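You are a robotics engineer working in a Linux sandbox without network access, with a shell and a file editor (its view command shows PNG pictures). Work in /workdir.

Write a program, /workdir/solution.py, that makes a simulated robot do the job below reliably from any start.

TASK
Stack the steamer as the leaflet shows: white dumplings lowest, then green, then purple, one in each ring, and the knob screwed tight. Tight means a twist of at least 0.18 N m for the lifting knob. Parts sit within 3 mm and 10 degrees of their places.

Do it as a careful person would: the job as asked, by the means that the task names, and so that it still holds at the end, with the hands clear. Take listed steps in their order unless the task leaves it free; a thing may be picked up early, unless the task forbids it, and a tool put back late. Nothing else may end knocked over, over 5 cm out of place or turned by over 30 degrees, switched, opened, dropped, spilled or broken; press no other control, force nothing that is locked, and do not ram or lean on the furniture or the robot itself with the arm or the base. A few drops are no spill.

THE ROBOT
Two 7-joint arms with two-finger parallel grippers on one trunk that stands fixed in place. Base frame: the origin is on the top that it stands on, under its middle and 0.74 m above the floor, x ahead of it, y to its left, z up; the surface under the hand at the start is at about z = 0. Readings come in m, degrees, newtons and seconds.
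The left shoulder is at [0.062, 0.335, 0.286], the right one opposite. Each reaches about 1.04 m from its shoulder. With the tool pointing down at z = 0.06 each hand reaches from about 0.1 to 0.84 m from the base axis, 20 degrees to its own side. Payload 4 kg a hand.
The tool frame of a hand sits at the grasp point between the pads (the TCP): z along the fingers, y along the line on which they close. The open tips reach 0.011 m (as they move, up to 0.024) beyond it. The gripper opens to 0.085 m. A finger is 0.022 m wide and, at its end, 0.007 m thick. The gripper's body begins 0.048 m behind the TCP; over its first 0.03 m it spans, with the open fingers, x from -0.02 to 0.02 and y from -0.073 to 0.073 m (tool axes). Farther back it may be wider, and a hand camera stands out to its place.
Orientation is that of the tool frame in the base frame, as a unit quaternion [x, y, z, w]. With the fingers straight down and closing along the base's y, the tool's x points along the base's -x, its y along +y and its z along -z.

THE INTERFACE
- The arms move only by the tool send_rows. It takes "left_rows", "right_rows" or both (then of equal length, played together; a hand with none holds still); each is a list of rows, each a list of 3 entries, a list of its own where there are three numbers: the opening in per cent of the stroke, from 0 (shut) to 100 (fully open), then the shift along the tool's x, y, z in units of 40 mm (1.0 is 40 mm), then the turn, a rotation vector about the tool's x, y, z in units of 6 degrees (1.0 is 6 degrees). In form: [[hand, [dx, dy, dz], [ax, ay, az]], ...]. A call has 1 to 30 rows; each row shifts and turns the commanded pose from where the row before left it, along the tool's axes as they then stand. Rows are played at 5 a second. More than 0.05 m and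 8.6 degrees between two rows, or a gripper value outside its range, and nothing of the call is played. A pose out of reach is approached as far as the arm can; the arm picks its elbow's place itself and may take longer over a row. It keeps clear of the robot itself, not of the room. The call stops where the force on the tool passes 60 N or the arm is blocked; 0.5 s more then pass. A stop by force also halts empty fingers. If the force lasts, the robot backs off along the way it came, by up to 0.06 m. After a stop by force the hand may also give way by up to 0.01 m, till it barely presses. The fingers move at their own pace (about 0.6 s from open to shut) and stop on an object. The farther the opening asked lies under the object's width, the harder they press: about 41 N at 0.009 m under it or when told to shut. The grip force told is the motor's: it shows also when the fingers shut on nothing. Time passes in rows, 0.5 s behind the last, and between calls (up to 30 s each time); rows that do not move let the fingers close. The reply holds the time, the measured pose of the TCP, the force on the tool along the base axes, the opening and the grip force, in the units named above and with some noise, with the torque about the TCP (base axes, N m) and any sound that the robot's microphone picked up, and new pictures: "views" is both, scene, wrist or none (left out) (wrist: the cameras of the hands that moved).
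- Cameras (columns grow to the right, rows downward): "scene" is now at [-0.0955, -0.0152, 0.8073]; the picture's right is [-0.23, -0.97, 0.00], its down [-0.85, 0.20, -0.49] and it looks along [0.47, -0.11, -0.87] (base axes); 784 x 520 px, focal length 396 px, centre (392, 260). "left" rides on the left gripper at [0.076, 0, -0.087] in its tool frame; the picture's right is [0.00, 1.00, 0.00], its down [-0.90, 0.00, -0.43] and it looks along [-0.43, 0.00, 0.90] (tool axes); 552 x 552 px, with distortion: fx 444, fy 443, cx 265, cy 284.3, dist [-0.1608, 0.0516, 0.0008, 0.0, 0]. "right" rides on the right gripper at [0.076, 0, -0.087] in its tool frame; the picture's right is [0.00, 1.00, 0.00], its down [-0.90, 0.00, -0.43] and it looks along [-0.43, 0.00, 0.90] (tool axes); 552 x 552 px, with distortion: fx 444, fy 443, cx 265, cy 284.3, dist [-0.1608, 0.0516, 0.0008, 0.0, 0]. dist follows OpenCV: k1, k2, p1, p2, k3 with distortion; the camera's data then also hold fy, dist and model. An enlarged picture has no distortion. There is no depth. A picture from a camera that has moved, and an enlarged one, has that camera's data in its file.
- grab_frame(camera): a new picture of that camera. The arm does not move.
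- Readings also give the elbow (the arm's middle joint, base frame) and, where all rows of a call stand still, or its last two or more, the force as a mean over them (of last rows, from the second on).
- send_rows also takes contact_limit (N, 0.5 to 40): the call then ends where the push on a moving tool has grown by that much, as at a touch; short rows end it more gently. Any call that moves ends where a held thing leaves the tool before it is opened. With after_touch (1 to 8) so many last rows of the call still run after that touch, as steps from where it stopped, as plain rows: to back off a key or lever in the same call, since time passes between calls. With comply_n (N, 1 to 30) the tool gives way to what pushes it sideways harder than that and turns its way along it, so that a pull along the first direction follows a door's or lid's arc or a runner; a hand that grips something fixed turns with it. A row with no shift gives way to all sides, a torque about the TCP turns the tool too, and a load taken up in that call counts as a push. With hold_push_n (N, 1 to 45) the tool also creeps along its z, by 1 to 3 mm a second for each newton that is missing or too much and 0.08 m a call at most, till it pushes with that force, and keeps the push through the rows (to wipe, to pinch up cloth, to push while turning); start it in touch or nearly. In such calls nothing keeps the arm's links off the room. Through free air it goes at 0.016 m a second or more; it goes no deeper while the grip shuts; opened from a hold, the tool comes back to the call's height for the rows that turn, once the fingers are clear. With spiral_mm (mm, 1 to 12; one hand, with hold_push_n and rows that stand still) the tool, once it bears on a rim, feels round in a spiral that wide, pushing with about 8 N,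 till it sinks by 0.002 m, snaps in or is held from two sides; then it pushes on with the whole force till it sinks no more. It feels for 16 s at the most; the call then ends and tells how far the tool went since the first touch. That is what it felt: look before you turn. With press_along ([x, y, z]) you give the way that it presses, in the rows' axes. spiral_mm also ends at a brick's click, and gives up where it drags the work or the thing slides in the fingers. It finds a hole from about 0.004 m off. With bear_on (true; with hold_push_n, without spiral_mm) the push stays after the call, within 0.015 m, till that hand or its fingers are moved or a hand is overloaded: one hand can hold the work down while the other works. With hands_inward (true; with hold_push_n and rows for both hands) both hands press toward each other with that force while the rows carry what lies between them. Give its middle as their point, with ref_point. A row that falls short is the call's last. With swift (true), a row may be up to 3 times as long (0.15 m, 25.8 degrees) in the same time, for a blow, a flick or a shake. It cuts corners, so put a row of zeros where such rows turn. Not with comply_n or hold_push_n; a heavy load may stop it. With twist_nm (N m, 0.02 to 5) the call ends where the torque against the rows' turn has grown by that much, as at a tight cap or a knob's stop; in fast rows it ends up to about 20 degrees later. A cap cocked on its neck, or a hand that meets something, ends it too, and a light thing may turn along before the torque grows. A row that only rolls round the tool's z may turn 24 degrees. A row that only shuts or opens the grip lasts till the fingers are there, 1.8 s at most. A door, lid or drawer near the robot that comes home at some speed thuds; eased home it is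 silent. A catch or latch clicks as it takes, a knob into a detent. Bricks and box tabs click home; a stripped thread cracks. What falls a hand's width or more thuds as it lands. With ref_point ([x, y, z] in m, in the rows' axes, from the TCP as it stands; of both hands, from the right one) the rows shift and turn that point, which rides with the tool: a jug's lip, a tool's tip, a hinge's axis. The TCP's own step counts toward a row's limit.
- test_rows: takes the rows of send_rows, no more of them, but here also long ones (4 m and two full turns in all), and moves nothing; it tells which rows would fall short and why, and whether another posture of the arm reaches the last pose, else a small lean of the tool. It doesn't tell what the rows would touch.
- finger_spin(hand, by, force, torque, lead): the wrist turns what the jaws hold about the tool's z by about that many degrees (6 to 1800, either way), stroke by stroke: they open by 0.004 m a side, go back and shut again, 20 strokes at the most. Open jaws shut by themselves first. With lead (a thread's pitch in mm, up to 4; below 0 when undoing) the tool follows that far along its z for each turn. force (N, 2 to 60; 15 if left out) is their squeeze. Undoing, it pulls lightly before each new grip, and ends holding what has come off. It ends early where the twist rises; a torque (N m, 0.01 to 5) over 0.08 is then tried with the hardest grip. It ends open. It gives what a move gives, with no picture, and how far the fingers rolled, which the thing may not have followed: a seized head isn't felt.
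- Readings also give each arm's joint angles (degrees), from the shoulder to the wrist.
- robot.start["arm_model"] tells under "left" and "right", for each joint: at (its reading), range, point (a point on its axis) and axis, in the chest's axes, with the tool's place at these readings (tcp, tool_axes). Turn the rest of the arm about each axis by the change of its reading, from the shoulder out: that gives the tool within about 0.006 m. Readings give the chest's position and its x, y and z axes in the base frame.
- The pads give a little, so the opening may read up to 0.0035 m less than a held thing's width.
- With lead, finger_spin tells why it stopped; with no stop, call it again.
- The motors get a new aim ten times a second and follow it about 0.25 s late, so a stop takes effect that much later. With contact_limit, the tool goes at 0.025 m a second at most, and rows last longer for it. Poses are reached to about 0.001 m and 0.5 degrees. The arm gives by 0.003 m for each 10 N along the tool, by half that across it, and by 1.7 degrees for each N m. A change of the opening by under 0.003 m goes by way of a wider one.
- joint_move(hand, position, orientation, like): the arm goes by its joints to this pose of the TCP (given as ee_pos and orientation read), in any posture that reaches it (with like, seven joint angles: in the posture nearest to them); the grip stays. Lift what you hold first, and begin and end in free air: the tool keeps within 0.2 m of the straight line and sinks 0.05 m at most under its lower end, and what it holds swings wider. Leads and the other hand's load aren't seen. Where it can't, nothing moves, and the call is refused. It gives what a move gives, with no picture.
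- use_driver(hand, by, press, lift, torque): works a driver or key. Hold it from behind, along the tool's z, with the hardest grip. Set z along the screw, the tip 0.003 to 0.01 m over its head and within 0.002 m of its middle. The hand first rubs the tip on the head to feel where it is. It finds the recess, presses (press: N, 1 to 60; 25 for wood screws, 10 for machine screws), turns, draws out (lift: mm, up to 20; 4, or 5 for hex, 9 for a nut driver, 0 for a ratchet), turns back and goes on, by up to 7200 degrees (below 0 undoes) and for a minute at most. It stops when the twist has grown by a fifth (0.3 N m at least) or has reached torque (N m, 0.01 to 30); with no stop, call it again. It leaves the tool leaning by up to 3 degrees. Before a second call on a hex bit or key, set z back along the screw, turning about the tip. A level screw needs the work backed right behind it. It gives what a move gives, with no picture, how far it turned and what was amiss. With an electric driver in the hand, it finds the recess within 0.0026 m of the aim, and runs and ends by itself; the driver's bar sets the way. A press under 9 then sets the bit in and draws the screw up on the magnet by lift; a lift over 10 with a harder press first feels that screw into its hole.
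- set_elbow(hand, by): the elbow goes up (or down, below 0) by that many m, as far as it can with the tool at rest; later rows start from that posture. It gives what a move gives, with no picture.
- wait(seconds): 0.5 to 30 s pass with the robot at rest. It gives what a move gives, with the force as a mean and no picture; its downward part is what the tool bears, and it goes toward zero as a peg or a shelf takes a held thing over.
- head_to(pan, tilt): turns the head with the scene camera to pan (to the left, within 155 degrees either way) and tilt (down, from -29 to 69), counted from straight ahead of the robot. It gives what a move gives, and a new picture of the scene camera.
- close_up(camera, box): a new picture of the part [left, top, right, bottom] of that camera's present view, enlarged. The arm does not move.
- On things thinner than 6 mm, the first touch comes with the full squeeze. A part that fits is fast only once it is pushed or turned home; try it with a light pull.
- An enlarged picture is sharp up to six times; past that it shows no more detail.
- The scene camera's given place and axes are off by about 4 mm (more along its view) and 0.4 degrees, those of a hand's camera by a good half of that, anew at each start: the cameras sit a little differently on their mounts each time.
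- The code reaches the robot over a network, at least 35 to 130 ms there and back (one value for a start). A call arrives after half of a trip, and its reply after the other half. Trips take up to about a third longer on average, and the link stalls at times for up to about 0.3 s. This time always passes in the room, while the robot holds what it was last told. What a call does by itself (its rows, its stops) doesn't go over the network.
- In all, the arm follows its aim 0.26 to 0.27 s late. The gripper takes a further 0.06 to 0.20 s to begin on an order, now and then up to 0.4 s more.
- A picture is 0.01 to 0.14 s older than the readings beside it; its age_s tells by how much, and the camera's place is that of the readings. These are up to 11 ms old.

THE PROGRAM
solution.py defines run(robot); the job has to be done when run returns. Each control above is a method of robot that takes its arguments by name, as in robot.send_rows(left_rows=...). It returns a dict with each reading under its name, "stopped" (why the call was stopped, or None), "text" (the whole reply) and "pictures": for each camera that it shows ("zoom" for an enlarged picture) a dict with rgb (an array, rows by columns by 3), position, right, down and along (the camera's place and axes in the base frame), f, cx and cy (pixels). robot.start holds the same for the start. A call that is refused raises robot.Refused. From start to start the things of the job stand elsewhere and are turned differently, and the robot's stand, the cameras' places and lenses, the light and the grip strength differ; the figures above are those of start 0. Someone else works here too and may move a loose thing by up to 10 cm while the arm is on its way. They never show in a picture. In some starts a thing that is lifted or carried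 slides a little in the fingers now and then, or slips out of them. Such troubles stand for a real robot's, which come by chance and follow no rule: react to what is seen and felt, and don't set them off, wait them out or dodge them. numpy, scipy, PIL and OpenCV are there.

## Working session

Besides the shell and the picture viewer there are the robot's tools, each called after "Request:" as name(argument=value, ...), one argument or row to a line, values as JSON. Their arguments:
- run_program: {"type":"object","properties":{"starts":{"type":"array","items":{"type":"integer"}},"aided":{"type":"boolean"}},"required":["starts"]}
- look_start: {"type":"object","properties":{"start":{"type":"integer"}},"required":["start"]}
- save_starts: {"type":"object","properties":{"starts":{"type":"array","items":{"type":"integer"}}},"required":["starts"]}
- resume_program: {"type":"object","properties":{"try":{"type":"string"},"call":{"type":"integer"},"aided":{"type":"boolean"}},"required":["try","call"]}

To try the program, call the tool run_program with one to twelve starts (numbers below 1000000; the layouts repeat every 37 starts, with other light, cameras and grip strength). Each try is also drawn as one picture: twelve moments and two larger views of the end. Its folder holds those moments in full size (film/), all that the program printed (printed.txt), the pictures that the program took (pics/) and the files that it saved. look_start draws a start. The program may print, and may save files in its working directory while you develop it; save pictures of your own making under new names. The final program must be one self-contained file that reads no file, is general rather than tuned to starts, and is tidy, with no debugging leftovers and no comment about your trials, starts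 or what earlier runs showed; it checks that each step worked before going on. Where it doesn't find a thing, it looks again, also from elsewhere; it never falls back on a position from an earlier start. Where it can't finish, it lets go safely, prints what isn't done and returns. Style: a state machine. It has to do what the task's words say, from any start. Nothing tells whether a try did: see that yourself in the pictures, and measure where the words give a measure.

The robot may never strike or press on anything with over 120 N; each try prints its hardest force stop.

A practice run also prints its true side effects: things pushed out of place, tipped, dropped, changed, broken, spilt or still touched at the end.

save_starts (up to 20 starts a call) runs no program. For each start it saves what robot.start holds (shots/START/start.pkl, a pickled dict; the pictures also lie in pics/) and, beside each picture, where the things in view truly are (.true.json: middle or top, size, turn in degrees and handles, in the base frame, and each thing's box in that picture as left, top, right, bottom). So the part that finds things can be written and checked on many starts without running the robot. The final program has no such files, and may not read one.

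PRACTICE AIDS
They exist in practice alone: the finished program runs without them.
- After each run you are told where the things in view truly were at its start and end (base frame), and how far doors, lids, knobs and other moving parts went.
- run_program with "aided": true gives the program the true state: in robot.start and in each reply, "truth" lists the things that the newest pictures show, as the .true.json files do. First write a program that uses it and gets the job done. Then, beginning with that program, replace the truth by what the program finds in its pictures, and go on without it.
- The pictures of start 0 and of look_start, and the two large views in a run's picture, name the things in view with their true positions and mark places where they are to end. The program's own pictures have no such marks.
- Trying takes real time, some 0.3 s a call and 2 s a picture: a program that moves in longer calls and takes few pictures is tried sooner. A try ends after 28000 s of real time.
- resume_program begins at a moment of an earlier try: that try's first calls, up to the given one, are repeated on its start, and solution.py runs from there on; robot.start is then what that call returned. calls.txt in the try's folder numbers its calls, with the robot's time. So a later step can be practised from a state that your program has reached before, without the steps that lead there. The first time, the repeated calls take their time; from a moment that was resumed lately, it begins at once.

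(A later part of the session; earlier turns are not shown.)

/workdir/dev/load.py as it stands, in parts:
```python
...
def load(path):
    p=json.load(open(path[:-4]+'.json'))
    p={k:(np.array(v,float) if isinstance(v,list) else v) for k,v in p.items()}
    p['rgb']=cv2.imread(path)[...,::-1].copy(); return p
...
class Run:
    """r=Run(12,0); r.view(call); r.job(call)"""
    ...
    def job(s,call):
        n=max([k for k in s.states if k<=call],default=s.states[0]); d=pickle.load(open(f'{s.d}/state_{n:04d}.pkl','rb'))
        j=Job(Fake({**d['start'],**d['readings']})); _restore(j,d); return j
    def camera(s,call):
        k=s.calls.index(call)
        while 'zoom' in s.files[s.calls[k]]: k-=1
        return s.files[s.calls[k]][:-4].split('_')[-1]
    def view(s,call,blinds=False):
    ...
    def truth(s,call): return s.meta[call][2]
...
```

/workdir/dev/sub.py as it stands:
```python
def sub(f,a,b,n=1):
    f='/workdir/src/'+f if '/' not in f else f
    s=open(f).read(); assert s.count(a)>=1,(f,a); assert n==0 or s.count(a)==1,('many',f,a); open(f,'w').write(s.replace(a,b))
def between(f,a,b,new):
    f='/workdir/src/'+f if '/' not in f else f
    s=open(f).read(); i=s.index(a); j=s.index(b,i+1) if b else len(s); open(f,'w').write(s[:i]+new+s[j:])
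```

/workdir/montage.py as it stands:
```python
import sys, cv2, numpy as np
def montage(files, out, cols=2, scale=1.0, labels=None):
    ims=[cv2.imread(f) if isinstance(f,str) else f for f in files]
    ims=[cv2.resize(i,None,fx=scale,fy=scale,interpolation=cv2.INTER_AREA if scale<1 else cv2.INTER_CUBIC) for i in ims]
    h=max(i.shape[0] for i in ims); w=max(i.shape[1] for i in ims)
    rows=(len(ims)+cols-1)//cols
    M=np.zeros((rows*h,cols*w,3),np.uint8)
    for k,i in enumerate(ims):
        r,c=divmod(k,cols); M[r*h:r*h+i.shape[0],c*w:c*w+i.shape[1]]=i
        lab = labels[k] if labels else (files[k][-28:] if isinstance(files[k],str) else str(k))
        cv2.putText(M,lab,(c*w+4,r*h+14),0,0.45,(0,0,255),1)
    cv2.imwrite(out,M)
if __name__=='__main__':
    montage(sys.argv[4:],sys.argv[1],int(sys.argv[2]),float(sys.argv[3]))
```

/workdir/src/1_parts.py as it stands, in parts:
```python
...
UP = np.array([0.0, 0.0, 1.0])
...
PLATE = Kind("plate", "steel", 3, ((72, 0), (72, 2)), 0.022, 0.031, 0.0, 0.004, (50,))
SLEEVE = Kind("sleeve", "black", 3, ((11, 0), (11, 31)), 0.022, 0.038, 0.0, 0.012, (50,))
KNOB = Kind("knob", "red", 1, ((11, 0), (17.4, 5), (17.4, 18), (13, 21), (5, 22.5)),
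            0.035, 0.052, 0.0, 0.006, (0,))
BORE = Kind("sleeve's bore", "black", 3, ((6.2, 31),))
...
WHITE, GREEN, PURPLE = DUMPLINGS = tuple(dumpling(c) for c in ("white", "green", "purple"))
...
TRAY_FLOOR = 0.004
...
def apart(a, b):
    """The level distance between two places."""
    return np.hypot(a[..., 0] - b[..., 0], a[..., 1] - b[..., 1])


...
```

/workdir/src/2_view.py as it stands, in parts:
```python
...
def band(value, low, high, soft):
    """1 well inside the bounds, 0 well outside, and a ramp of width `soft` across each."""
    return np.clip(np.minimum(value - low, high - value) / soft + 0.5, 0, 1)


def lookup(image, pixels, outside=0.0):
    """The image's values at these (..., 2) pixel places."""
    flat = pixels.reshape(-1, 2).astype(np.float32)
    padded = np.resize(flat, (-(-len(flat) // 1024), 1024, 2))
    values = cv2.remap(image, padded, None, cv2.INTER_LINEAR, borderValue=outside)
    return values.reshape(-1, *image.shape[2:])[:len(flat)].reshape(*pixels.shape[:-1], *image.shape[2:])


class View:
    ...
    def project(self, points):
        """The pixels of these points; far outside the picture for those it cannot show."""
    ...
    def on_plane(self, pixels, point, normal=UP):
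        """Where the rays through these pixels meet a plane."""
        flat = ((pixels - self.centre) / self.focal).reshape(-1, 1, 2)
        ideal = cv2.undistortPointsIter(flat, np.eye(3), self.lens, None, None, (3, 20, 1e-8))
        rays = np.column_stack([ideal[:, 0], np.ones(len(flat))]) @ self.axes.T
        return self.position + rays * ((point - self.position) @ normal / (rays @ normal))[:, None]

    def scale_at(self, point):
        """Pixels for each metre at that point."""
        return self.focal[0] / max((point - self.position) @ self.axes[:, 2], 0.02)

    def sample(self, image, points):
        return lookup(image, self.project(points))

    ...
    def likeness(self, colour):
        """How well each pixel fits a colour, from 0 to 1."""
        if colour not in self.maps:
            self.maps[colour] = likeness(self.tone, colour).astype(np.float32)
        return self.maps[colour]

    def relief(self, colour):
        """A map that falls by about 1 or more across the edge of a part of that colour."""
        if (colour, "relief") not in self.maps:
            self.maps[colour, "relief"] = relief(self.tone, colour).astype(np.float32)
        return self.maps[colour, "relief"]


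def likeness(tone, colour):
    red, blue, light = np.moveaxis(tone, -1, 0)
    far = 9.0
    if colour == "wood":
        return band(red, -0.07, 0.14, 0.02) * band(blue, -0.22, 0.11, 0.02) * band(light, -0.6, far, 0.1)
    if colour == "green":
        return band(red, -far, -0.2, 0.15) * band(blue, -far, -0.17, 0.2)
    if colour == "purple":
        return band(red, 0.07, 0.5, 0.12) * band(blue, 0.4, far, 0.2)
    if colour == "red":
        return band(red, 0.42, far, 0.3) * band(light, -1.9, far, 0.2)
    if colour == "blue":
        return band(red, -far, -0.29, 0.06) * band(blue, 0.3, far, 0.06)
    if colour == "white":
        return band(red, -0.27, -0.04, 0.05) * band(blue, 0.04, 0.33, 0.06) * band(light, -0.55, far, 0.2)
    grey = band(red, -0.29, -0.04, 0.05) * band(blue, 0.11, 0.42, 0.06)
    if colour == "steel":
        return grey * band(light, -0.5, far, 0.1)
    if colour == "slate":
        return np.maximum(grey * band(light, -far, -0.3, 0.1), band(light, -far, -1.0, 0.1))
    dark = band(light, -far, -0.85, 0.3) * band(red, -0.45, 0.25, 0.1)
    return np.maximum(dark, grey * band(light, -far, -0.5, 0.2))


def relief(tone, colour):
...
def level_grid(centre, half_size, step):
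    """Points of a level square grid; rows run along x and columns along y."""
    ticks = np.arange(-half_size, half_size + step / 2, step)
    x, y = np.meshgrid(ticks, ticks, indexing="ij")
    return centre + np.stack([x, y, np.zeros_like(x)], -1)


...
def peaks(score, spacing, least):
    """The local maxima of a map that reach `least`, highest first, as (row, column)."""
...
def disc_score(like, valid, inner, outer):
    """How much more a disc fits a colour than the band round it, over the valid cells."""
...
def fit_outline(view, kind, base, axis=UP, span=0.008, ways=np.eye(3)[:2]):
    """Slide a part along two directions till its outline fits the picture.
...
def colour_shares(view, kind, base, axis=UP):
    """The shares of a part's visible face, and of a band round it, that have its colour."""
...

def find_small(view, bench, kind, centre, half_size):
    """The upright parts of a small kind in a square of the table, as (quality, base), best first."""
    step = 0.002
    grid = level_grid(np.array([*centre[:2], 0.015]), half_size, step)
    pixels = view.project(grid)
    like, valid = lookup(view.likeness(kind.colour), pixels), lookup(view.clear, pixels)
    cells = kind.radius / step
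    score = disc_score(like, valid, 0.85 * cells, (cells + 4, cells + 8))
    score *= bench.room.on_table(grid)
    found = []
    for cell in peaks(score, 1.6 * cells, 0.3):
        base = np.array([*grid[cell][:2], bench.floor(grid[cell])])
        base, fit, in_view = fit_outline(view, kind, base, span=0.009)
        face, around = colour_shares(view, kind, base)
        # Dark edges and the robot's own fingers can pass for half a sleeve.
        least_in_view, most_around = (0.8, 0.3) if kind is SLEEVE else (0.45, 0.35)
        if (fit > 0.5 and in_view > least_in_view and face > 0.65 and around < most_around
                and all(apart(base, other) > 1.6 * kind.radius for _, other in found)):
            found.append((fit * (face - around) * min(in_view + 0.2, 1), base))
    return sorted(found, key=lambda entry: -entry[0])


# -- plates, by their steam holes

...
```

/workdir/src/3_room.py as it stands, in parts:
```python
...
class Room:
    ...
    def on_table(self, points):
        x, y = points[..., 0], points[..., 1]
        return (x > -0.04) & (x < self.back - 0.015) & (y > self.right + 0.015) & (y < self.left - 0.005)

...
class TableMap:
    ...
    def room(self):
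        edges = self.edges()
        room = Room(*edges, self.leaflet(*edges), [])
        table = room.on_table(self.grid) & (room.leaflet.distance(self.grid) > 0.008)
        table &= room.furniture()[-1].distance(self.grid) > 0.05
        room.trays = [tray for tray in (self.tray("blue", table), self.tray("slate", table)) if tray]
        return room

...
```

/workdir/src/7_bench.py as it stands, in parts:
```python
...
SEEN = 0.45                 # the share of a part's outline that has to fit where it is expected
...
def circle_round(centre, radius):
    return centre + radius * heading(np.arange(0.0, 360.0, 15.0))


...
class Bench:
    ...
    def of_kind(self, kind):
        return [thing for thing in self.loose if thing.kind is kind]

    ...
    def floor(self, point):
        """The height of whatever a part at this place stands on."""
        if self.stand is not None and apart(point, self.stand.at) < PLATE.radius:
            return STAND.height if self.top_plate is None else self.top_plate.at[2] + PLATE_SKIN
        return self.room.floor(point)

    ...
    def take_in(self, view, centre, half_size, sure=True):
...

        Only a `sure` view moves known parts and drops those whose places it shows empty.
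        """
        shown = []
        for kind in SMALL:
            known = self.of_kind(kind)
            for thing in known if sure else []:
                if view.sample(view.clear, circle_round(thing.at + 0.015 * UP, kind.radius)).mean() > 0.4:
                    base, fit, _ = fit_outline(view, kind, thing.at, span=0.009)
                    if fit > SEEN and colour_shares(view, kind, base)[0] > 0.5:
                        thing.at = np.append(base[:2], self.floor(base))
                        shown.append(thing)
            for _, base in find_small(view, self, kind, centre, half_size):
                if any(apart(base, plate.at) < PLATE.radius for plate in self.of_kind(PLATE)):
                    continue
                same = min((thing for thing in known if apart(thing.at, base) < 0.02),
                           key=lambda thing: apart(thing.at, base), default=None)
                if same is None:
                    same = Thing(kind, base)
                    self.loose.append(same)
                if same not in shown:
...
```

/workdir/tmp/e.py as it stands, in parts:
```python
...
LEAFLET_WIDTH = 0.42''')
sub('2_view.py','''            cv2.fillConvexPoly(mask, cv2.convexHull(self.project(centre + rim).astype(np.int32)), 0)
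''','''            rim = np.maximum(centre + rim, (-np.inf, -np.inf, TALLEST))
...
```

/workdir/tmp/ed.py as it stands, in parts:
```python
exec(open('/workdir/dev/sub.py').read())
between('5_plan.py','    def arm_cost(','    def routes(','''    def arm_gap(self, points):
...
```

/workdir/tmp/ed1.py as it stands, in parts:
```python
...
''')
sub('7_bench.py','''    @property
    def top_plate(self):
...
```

```bash
cd /workdir; cat > tmp/e20.py <<'EOF'
exec(open('/workdir/dev/sub.py').read())
between('2_view.py','def find_small(','# -- plates, by their steam holes','''def fit_small(view, kind, near):
    """Like `fit_outline` for an upright small part; a sleeve on dark ground is known by its bore."""
    found = fit_outline(view, kind, near, span=0.009)
    if kind is SLEEVE and found[1] < 0.8:
        base, fit, in_view = fit_outline(view, BORE, near, span=0.009)
        if fit > max(found[1] + 0.15, 0.8):
            return base, fit, in_view
    return found


def likely_places(view, room, kind, centre, half_size):
    """Where a square of the table shows a patch like a small part's, or like a sleeve's bore."""
    step = 0.002
    cues = [(view.likeness(kind.colour), 0.015, 0.85 * kind.radius, kind.radius + np.array([0.008, 0.016]))]
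    if kind is SLEEVE:
        cues.append((view.relief("black"), TRAY_FLOOR + SLEEVE.height, 0.0045, np.array([0.0075, 0.01])))
    places = []
    for image, height, inner, outer in cues:
        grid = level_grid(np.array([*centre[:2], height]), half_size, step)
        pixels = view.project(grid)
        score = disc_score(lookup(image, pixels), lookup(view.clear, pixels), inner / step, outer / step)
        score *= room.on_table(grid) * (lookup(view.likeness(kind.colour), pixels) > 0.5)
        places += [grid[cell] for cell in peaks(score, 1.6 * kind.radius / step, 0.3)]
    return places


def find_small(view, bench, kind, centre, half_size):
    """The bases of the upright parts of a small kind in a square of the table, the clearest first."""
    found = []
    for place in likely_places(view, bench.room, kind, centre, half_size):
        base, fit, in_view = fit_small(view, kind, np.array([*place[:2], bench.floor(place)]))
        face, around = colour_shares(view, kind, base)
        if kind is SLEEVE:
            # Dark edges and the robot's own fingers can pass for half a sleeve.
            stands_out = in_view > 0.8 and (around < 0.3 or fit_outline(view, BORE, base, span=0.002)[1] > 0.9)
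        else:
            stands_out = in_view > 0.45 and around < 0.35
        if fit > 0.5 and face > 0.65 and stands_out and all(apart(base, other) > 1.6 * kind.radius
                                                            for _, other in found):
            found.append((fit * face * min(in_view + 0.2, 1), base))
    return [base for _, base in sorted(found, key=lambda entry: -entry[0])]


''')
sub('7_bench.py','''                    base, fit, _ = fit_outline(view, kind, thing.at, span=0.009)
                    if fit > SEEN and colour_shares(view, kind, base)[0] > 0.5:
''','''                    base, fit, _ = fit_small(view, kind, thing.at)
                    if fit > SEEN and colour_shares(view, kind, base)[0] > (0.3 if fit > 0.55 else 0.5):
''')
sub('7_bench.py','for _, base in find_small(','for base in find_small(')
sub('2_view.py','band(blue, 0.04, 0.33, 0.06) * band(light, -0.55, far, 0.2)','band(blue, 0.03, 0.33, 0.06) * band(light, -0.6, far, 0.2)')
EOF
cp -r src tmp/src_before20; python tmp/e20.py
cat > tmp/t14.py <<'EOF'
# find_small against truth over all views of runs
exec(open('dev/load.py').read())
KN={'spacer sleeve':SLEEVE,'white dumpling':WHITE,'green dumpling':GREEN,'purple dumpling':PURPLE,'lifting knob':KNOB}
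kinds=eval(sys.argv[2])
for run,s in eval(sys.argv[1]):
    r=Run(run,s); hit=miss=0; out=[]; t0=time.time()
    known=[]
    for c in r.calls:
        if c in r.meta and r.meta[c][2]: known+=[t for t in r.truth(c)]
    for c in r.calls:
        if c<r.states[0] or c not in r.meta or not r.meta[c][2]: continue
        if 'scene' in r.files[c]: continue
        v=r.view(c,True); cam=r.camera(c); b=r.job(c).bench
        centre=v.on_plane(v.centre[None],np.zeros(3))[0]; half=0.5 if cam=='scene' else 0.25
        for k in kinds:
            F=[f for f in find_small(v,b,k,centre,half) if not any(apart(f,p.at)<PLATE.radius for p in b.of_kind(PLATE))]
            T=[np.array([*t['centre'][:2],t['foot_top_z'][0]]) for t in r.truth(c) if KN.get(t['name']) is k and t['foot_top_z'][0]<0.006]
            A=[np.array([*t['centre'][:2],0]) for t in known if KN.get(t['name']) is k]
            for t in T:
                if np.abs(t-centre)[:2].max()<half and v.sample(v.clear,circle_round(t+0.015*UP,k.radius+0.005)).mean()>0.95:
                    if any(apart(t,f)<0.012 for f in F): hit+=1
                    else: miss+=1; out.append(f'miss{c}{k.name[:2]}({t[0]:.2f},{t[1]:.2f})')
            for f in F:
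                if not any(apart(t,f)<0.015 for t in A): out.append(f'FALSE{c}{k.name[:2]}({f[0]:.2f},{f[1]:.2f})')
    print(run,s,'hit',hit,'miss',miss,'%.0fs'%(time.time()-t0),*out,flush=True)
EOF
(python tmp/t14.py "[(21,8),(21,1),(21,2),(21,4),(21,6),(20,0),(20,3)]" "(SLEEVE,WHITE)" > tmp/o1.txt 2>&1 &); python tmp/t14.py "[(21,10),(21,11),(21,13),(20,5),(20,7),(20,9),(20,12)]" "(SLEEVE,WHITE)"; sleep 20; cat tmp/o1.txt
```

```text
21 10 hit 22 miss 0 31s FALSE31wh(0.08,0.35) FALSE62sl(0.12,0.18) FALSE62sl(0.26,0.20) FALSE64sl(0.51,-0.13) FALSE92sl(0.51,-0.13) FALSE100wh(0.09,-0.34) FALSE120sl(0.51,-0.13) FALSE148sl(0.51,-0.13) FALSE174sl(0.51,-0.13) FALSE177sl(0.13,0.18) FALSE179sl(0.13,0.18) FALSE315sl(0.13,0.18) FALSE402sl(0.14,0.17) FALSE424sl(0.13,0.17) FALSE424sl(0.12,0.19) FALSE465sl(0.13,0.18) FALSE465wh(0.09,0.32) FALSE467sl(0.12,0.18)
21 11 hit 56 miss 4 42s miss55sl(0.21,-0.24) FALSE181sl(0.23,-0.12) miss277sl(0.35,-0.04) FALSE277wh(0.04,-0.01) miss315sl(0.35,-0.04) FALSE345wh(0.03,0.02) miss466sl(0.27,-0.00) FALSE674sl(0.31,-0.04)
21 13 hit 40 miss 3 43s miss52wh(0.20,-0.07) miss52wh(0.28,-0.07) FALSE52wh(0.02,0.03) FALSE67sl(0.15,0.15) FALSE72sl(0.15,0.15) FALSE74sl(0.15,0.15) FALSE74wh(0.01,0.03) FALSE76sl(0.15,0.15) FALSE79wh(0.55,-0.05) FALSE102sl(0.15,0.15) FALSE117sl(0.14,0.15) FALSE127sl(0.15,0.15) FALSE142sl(0.16,0.16) FALSE153sl(0.15,0.15) FALSE153wh(0.08,0.31) FALSE180sl(0.15,0.15) FALSE209sl(0.15,0.15) FALSE209wh(0.15,0.34) miss222sl(0.28,0.31) FALSE222wh(0.08,0.30) FALSE222wh(0.03,0.01) FALSE235sl(0.15,0.15) FALSE255sl(0.15,0.15) FALSE280sl(0.15,0.15) FALSE299sl(0.15,0.15) FALSE311sl(0.15,0.15) FALSE317wh(0.08,-0.30) FALSE338sl(0.15,0.15) FALSE364sl(0.15,0.15) FALSE364wh(0.15,0.34) FALSE395sl(0.15,0.15) FALSE409wh(0.09,0.34) FALSE419sl(0.15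,0.15) FALSE422sl(0.15,0.15) FALSE425sl(0.15,0.15) FALSE427sl(0.15,0.15) FALSE435sl(0.15,0.15) FALSE445sl(0.15,0.15) FALSE471sl(0.15,0.15) FALSE477wh(0.68,-0.05) FALSE530sl(0.15,0.15) FALSE536sl(0.15,0.15) FALSE538sl(0.15,0.15)
20 5 hit 15 miss 1 17s FALSE42sl(0.16,0.16) FALSE123wh(0.46,-0.19) miss125wh(0.37,-0.25) FALSE203sl(0.16,0.16) FALSE205sl(0.16,0.16) FALSE239sl(0.27,0.07) FALSE239sl(0.15,0.33) FALSE241sl(0.27,0.07) FALSE241wh(0.01,0.03) FALSE274sl(0.27,0.07) FALSE274sl(0.16,0.32) FALSE276sl(0.27,0.07) FALSE276wh(0.01,0.03) FALSE313sl(0.27,0.07) FALSE313sl(0.15,0.33) FALSE315sl(0.27,0.07) FALSE315wh(0.02,0.03) FALSE351sl(0.27,0.07) FALSE351sl(0.15,0.33) FALSE353sl(0.27,0.07) FALSE353wh(0.01,0.03) FALSE389sl(0.27,0.07) FALSE389wh(0.08,0.31) FALSE391sl(0.27,0.07) FALSE426sl(0.27,0.07) FALSE426sl(0.15,0.33) FALSE428sl(0.27,0.07) FALSE428wh(0.02,0.03) FALSE463sl(0.27,0.07) FALSE463sl(0.15,0.33) FALSE465sl(0.27,0.07) FALSE465wh(0.02,0.03)
20 7 hit 27 miss 0 34s FALSE40sl(0.25,0.19) FALSE51sl(0.24,0.20) FALSE61sl(0.24,0.21) FALSE242sl(0.24,0.20) FALSE242sl(0.29,0.22) FALSE276sl(0.25,0.20) FALSE276sl(0.23,0.22) FALSE276sl(0.27,0.22) FALSE276sl(0.26,0.19) FALSE310sl(0.24,0.21) FALSE310wh(0.03,-0.01) FALSE312sl(0.24,0.21) FALSE342sl(0.24,0.20) FALSE342wh(0.02,-0.03) FALSE403sl(0.24,0.20) FALSE447sl(0.24,0.21) FALSE450sl(0.24,0.21) FALSE452sl(0.24,0.21)
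20 9 hit 26 miss 0 33s FALSE52sl(0.22,0.17) FALSE57sl(0.22,0.18) FALSE59sl(0.22,0.17) FALSE59sl(0.17,0.35) FALSE61sl(0.22,0.17) FALSE76sl(0.23,0.17) FALSE84sl(0.22,0.17) FALSE110sl(0.22,0.17) FALSE137sl(0.22,0.17) FALSE161sl(0.22,0.17) FALSE167sl(0.22,0.17) FALSE169sl(0.22,0.17) FALSE311wh(0.07,0.36) FALSE311wh(0.08,0.31) FALSE313wh(0.07,0.36) FALSE313wh(0.09,0.32)
20 12 hit 38 miss 2 37s miss40sl(0.48,0.02) FALSE121sl(0.49,-0.00) miss202sl(0.14,-0.06) FALSE202wh(0.02,0.03) FALSE310wh(0.03,0.02) FALSE359sl(0.18,0.13) FALSE359sl(0.16,0.19) FALSE400sl(0.18,0.13) FALSE400sl(0.16,0.19) FALSE402sl(0.18,0.14)
21 8 hit 59 miss 2 44s miss42wh(0.18,0.07) FALSE42wh(0.02,0.03) FALSE58sl(0.21,0.30) FALSE60sl(0.21,0.30) FALSE84sl(0.22,0.29) FALSE90wh(0.09,-0.32) FALSE110sl(0.21,0.30) FALSE136sl(0.21,0.30) FALSE165sl(0.21,0.30) FALSE205wh(0.02,0.03) FALSE215sl(0.21,0.30) FALSE230sl(0.21,0.30) FALSE239sl(0.21,0.30) FALSE278sl(0.21,0.30) FALSE293sl(0.21,0.30) FALSE303sl(0.21,0.30) FALSE306sl(0.21,0.30) FALSE308sl(0.21,0.30) miss339sl(0.28,0.28) FALSE451wh(0.03,-0.01) FALSE470sl(0.46,-0.07) FALSE485sl(0.18,0.01) FALSE505wh(0.09,0.32) FALSE561sl(0.18,0.01) FALSE561wh(0.19,-0.00)
21 1 hit 16 miss 1 5s FALSE37wh(0.09,-0.34) miss54wh(0.20,-0.28) FALSE54wh(0.09,-0.34)
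21 2 hit 66 miss 5 24s FALSE63sl(0.15,-0.00) FALSE65sl(0.15,-0.00) FALSE67sl(0.15,-0.00) miss80sl(0.15,-0.05) FALSE80wh(0.03,0.02) FALSE94sl(0.15,-0.00) FALSE98sl(0.15,-0.00) FALSE103sl(0.15,-0.00) FALSE105sl(0.15,-0.00) FALSE111wh(0.08,-0.35) FALSE120sl(0.16,-0.01) FALSE130sl(0.15,-0.00) FALSE149sl(0.15,-0.00) FALSE152sl(0.15,-0.00) miss157wh(0.13,-0.42) FALSE159sl(0.15,0.00) FALSE161sl(0.15,-0.00) FALSE167sl(0.15,-0.00) FALSE169sl(0.15,-0.00) FALSE171sl(0.15,0.00) FALSE176sl(0.15,-0.00) FALSE181sl(0.15,-0.00) FALSE186sl(0.15,-0.00) FALSE186wh(0.45,-0.20) miss207wh(0.13,-0.42) FALSE213sl(0.15,-0.00) FALSE221sl(0.15,0.00) FALSE223sl(0.15,-0.00) miss259wh(0.13,-0.42) FALSE265sl(0.15,-0.00) FALSE267sl(0.15,-0.00) FALSE269sl(0.15,0.00) FALSE274sl(0.15,-0.00) FALSE279sl(0.15,-0.00) FALSE281wh(0.45,-0.20) miss288wh(0.13,-0.42) FALSE294sl(0.15,-0.00)
21 4 hit 27 miss 1 31s FALSE42sl(0.13,0.21) miss42wh(0.41,-0.01) FALSE42wh(0.00,0.03) FALSE54sl(0.13,0.21) FALSE61sl(0.13,0.21) FALSE61wh(0.08,0.31) FALSE208sl(0.13,0.21) FALSE226sl(0.13,0.21) FALSE228sl(0.13,0.21) FALSE246sl(0.13,0.20) FALSE321sl(0.13,0.21) FALSE323sl(0.13,0.21) FALSE507wh(0.09,0.32)
21 6 hit 56 miss 6 40s miss41sl(0.14,0.22) miss41wh(0.18,0.08) FALSE59sl(0.22,0.32) FALSE61sl(0.22,0.32) FALSE61wh(0.16,0.40) miss91wh(0.17,0.14) miss91wh(0.18,0.08) FALSE114sl(0.22,0.32) FALSE119wh(0.08,0.30) miss121wh(0.18,0.08) FALSE151sl(0.22,0.32) FALSE155sl(0.21,0.32) FALSE155sl(0.46,0.02) FALSE184sl(0.22,0.32) FALSE203sl(0.22,0.32) FALSE254sl(0.22,0.32) FALSE273sl(0.22,0.32) FALSE298wh(0.08,-0.35) FALSE317sl(0.22,0.32) FALSE323sl(0.22,0.32) FALSE325sl(0.22,0.32) miss359sl(0.19,0.24) FALSE359wh(0.08,0.30) FALSE359wh(0.02,0.03) FALSE395wh(0.06,-0.30) FALSE508wh(0.08,0.35) FALSE528wh(0.09,0.35)
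20 0 hit 29 miss 2 19s FALSE41sl(0.52,-0.05) FALSE43sl(0.52,-0.05) miss51wh(0.13,-0.13) miss51wh(0.33,-0.26) FALSE73sl(0.52,-0.05) FALSE95sl(0.52,-0.05) FALSE98wh(0.03,-0.31) FALSE100wh(0.03,-0.31) FALSE144wh(0.20,0.08) FALSE157sl(0.20,0.12) FALSE164sl(0.52,-0.05) FALSE167sl(0.52,-0.05) FALSE192sl(0.52,-0.05) FALSE194sl(0.52,-0.05) FALSE228sl(0.19,-0.04) FALSE230sl(0.19,-0.04) FALSE267sl(0.19,-0.04) FALSE269sl(0.19,-0.04) FALSE302sl(0.19,-0.04) FALSE304sl(0.19,-0.04) FALSE336sl(0.19,-0.04) FALSE338sl(0.19,-0.04) FALSE370sl(0.19,-0.04) FALSE372sl(0.19,-0.04) FALSE405sl(0.19,-0.04) FALSE407sl(0.19,-0.04) FALSE439sl(0.19,-0.04) FALSE441sl(0.19,-0.04)
20 3 hit 50 miss 3 26s FALSE35wh(0.09,-0.34) FALSE37wh(0.09,-0.34) FALSE39wh(0.09,-0.34) FALSE39wh(0.07,-0.30) miss54sl(0.20,-0.15) FALSE54sl(0.10,-0.14) miss54wh(0.27,-0.35) FALSE54wh(0.09,-0.34) FALSE54wh(0.08,-0.30) FALSE66sl(0.10,-0.14) FALSE78wh(0.09,-0.34) FALSE89sl(0.11,-0.15) FALSE89sl(0.09,-0.13) FALSE89sl(0.12,-0.16) FALSE89sl(0.21,-0.17) FALSE91sl(0.10,-0.14) FALSE91sl(0.09,-0.13) FALSE91sl(0.19,-0.13) FALSE91sl(0.12,-0.16) FALSE91sl(0.08,-0.11) FALSE109wh(0.09,-0.34) FALSE144wh(0.23,-0.13) FALSE164sl(0.10,-0.14) FALSE166sl(0.10,-0.14) miss199sl(0.49,-0.16) FALSE219wh(0.07,-0.30) FALSE224sl(0.10,-0.14) FALSE258sl(0.31,-0.03) FALSE292sl(0.31,-0.03) FALSE327sl(0.31,-0.03) FALSE329sl(0.31,-0.03) FALSE363sl(0.31,-0.03) FALSE365sl(0.31,-0.03) FALSE398sl(0.31,-0.03) FALSE432sl(0.31,-0.03) FALSE434sl(0.31,-0.03) FALSE469sl(0.31,-0.03) FALSE471sl(0.31,-0.03)
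```

```bash
cd /workdir; cat > tmp/t15.py <<'EOF'
exec(open('dev/load.py').read())
ims=[];lab=[]
for run,s,c,x,y in eval(sys.argv[1]):
    r=Run(run,s); v=r.view(c,True); p=v.project(np.array([x,y,0.015])); h=int(0.05*v.scale_at(np.array([x,y,0.015])))
    im=v.picture['rgb'][...,::-1].copy(); im[v.clear<0.5]=im[v.clear<0.5]*0.7+np.array([0,0,60])
    im=cv2.getRectSubPix(im,(2*h,2*h),(float(p[0]),float(p[1]))); ims.append(cv2.resize(im,(240,240),interpolation=cv2.INTER_CUBIC)); lab.append(f'{run}/{s}/{c}')
montage(ims,'tmp/m1.png',6,1.0,lab)
EOF
python tmp/t15.py "[(21,10,62,.12,.18),(21,10,62,.26,.20),(21,10,64,.51,-.13),(21,10,177,.13,.18),(21,13,72,.15,.15),(20,5,42,.16,.16),(20,5,239,.27,.07),(20,5,239,.15,.33),(20,7,242,.24,.2),(20,7,276,.25,.2),(20,9,59,.22,.17),(20,9,59,.17,.35),(21,8,84,.22,.29),(21,8,485,.18,.01),(21,2,63,.15,0),(21,6,59,.22,.32),(20,0,41,.52,-.05),(20,0,228,.19,-.04),(20,3,89,.1,-.14),(20,3,258,.31,-.03),(21,10,31,.08,.35),(21,11,277,.04,-.01),(21,13,79,.55,-.05),(20,5,123,.46,-.19),(21,2,186,.45,-.2),(20,0,144,.2,.08),(21,6,91,.17,.14),(21,2,157,.13,-.42),(20,0,51,.13,-.13),(21,11,277,.35,-.04)]"
```

```text
(no output)
```

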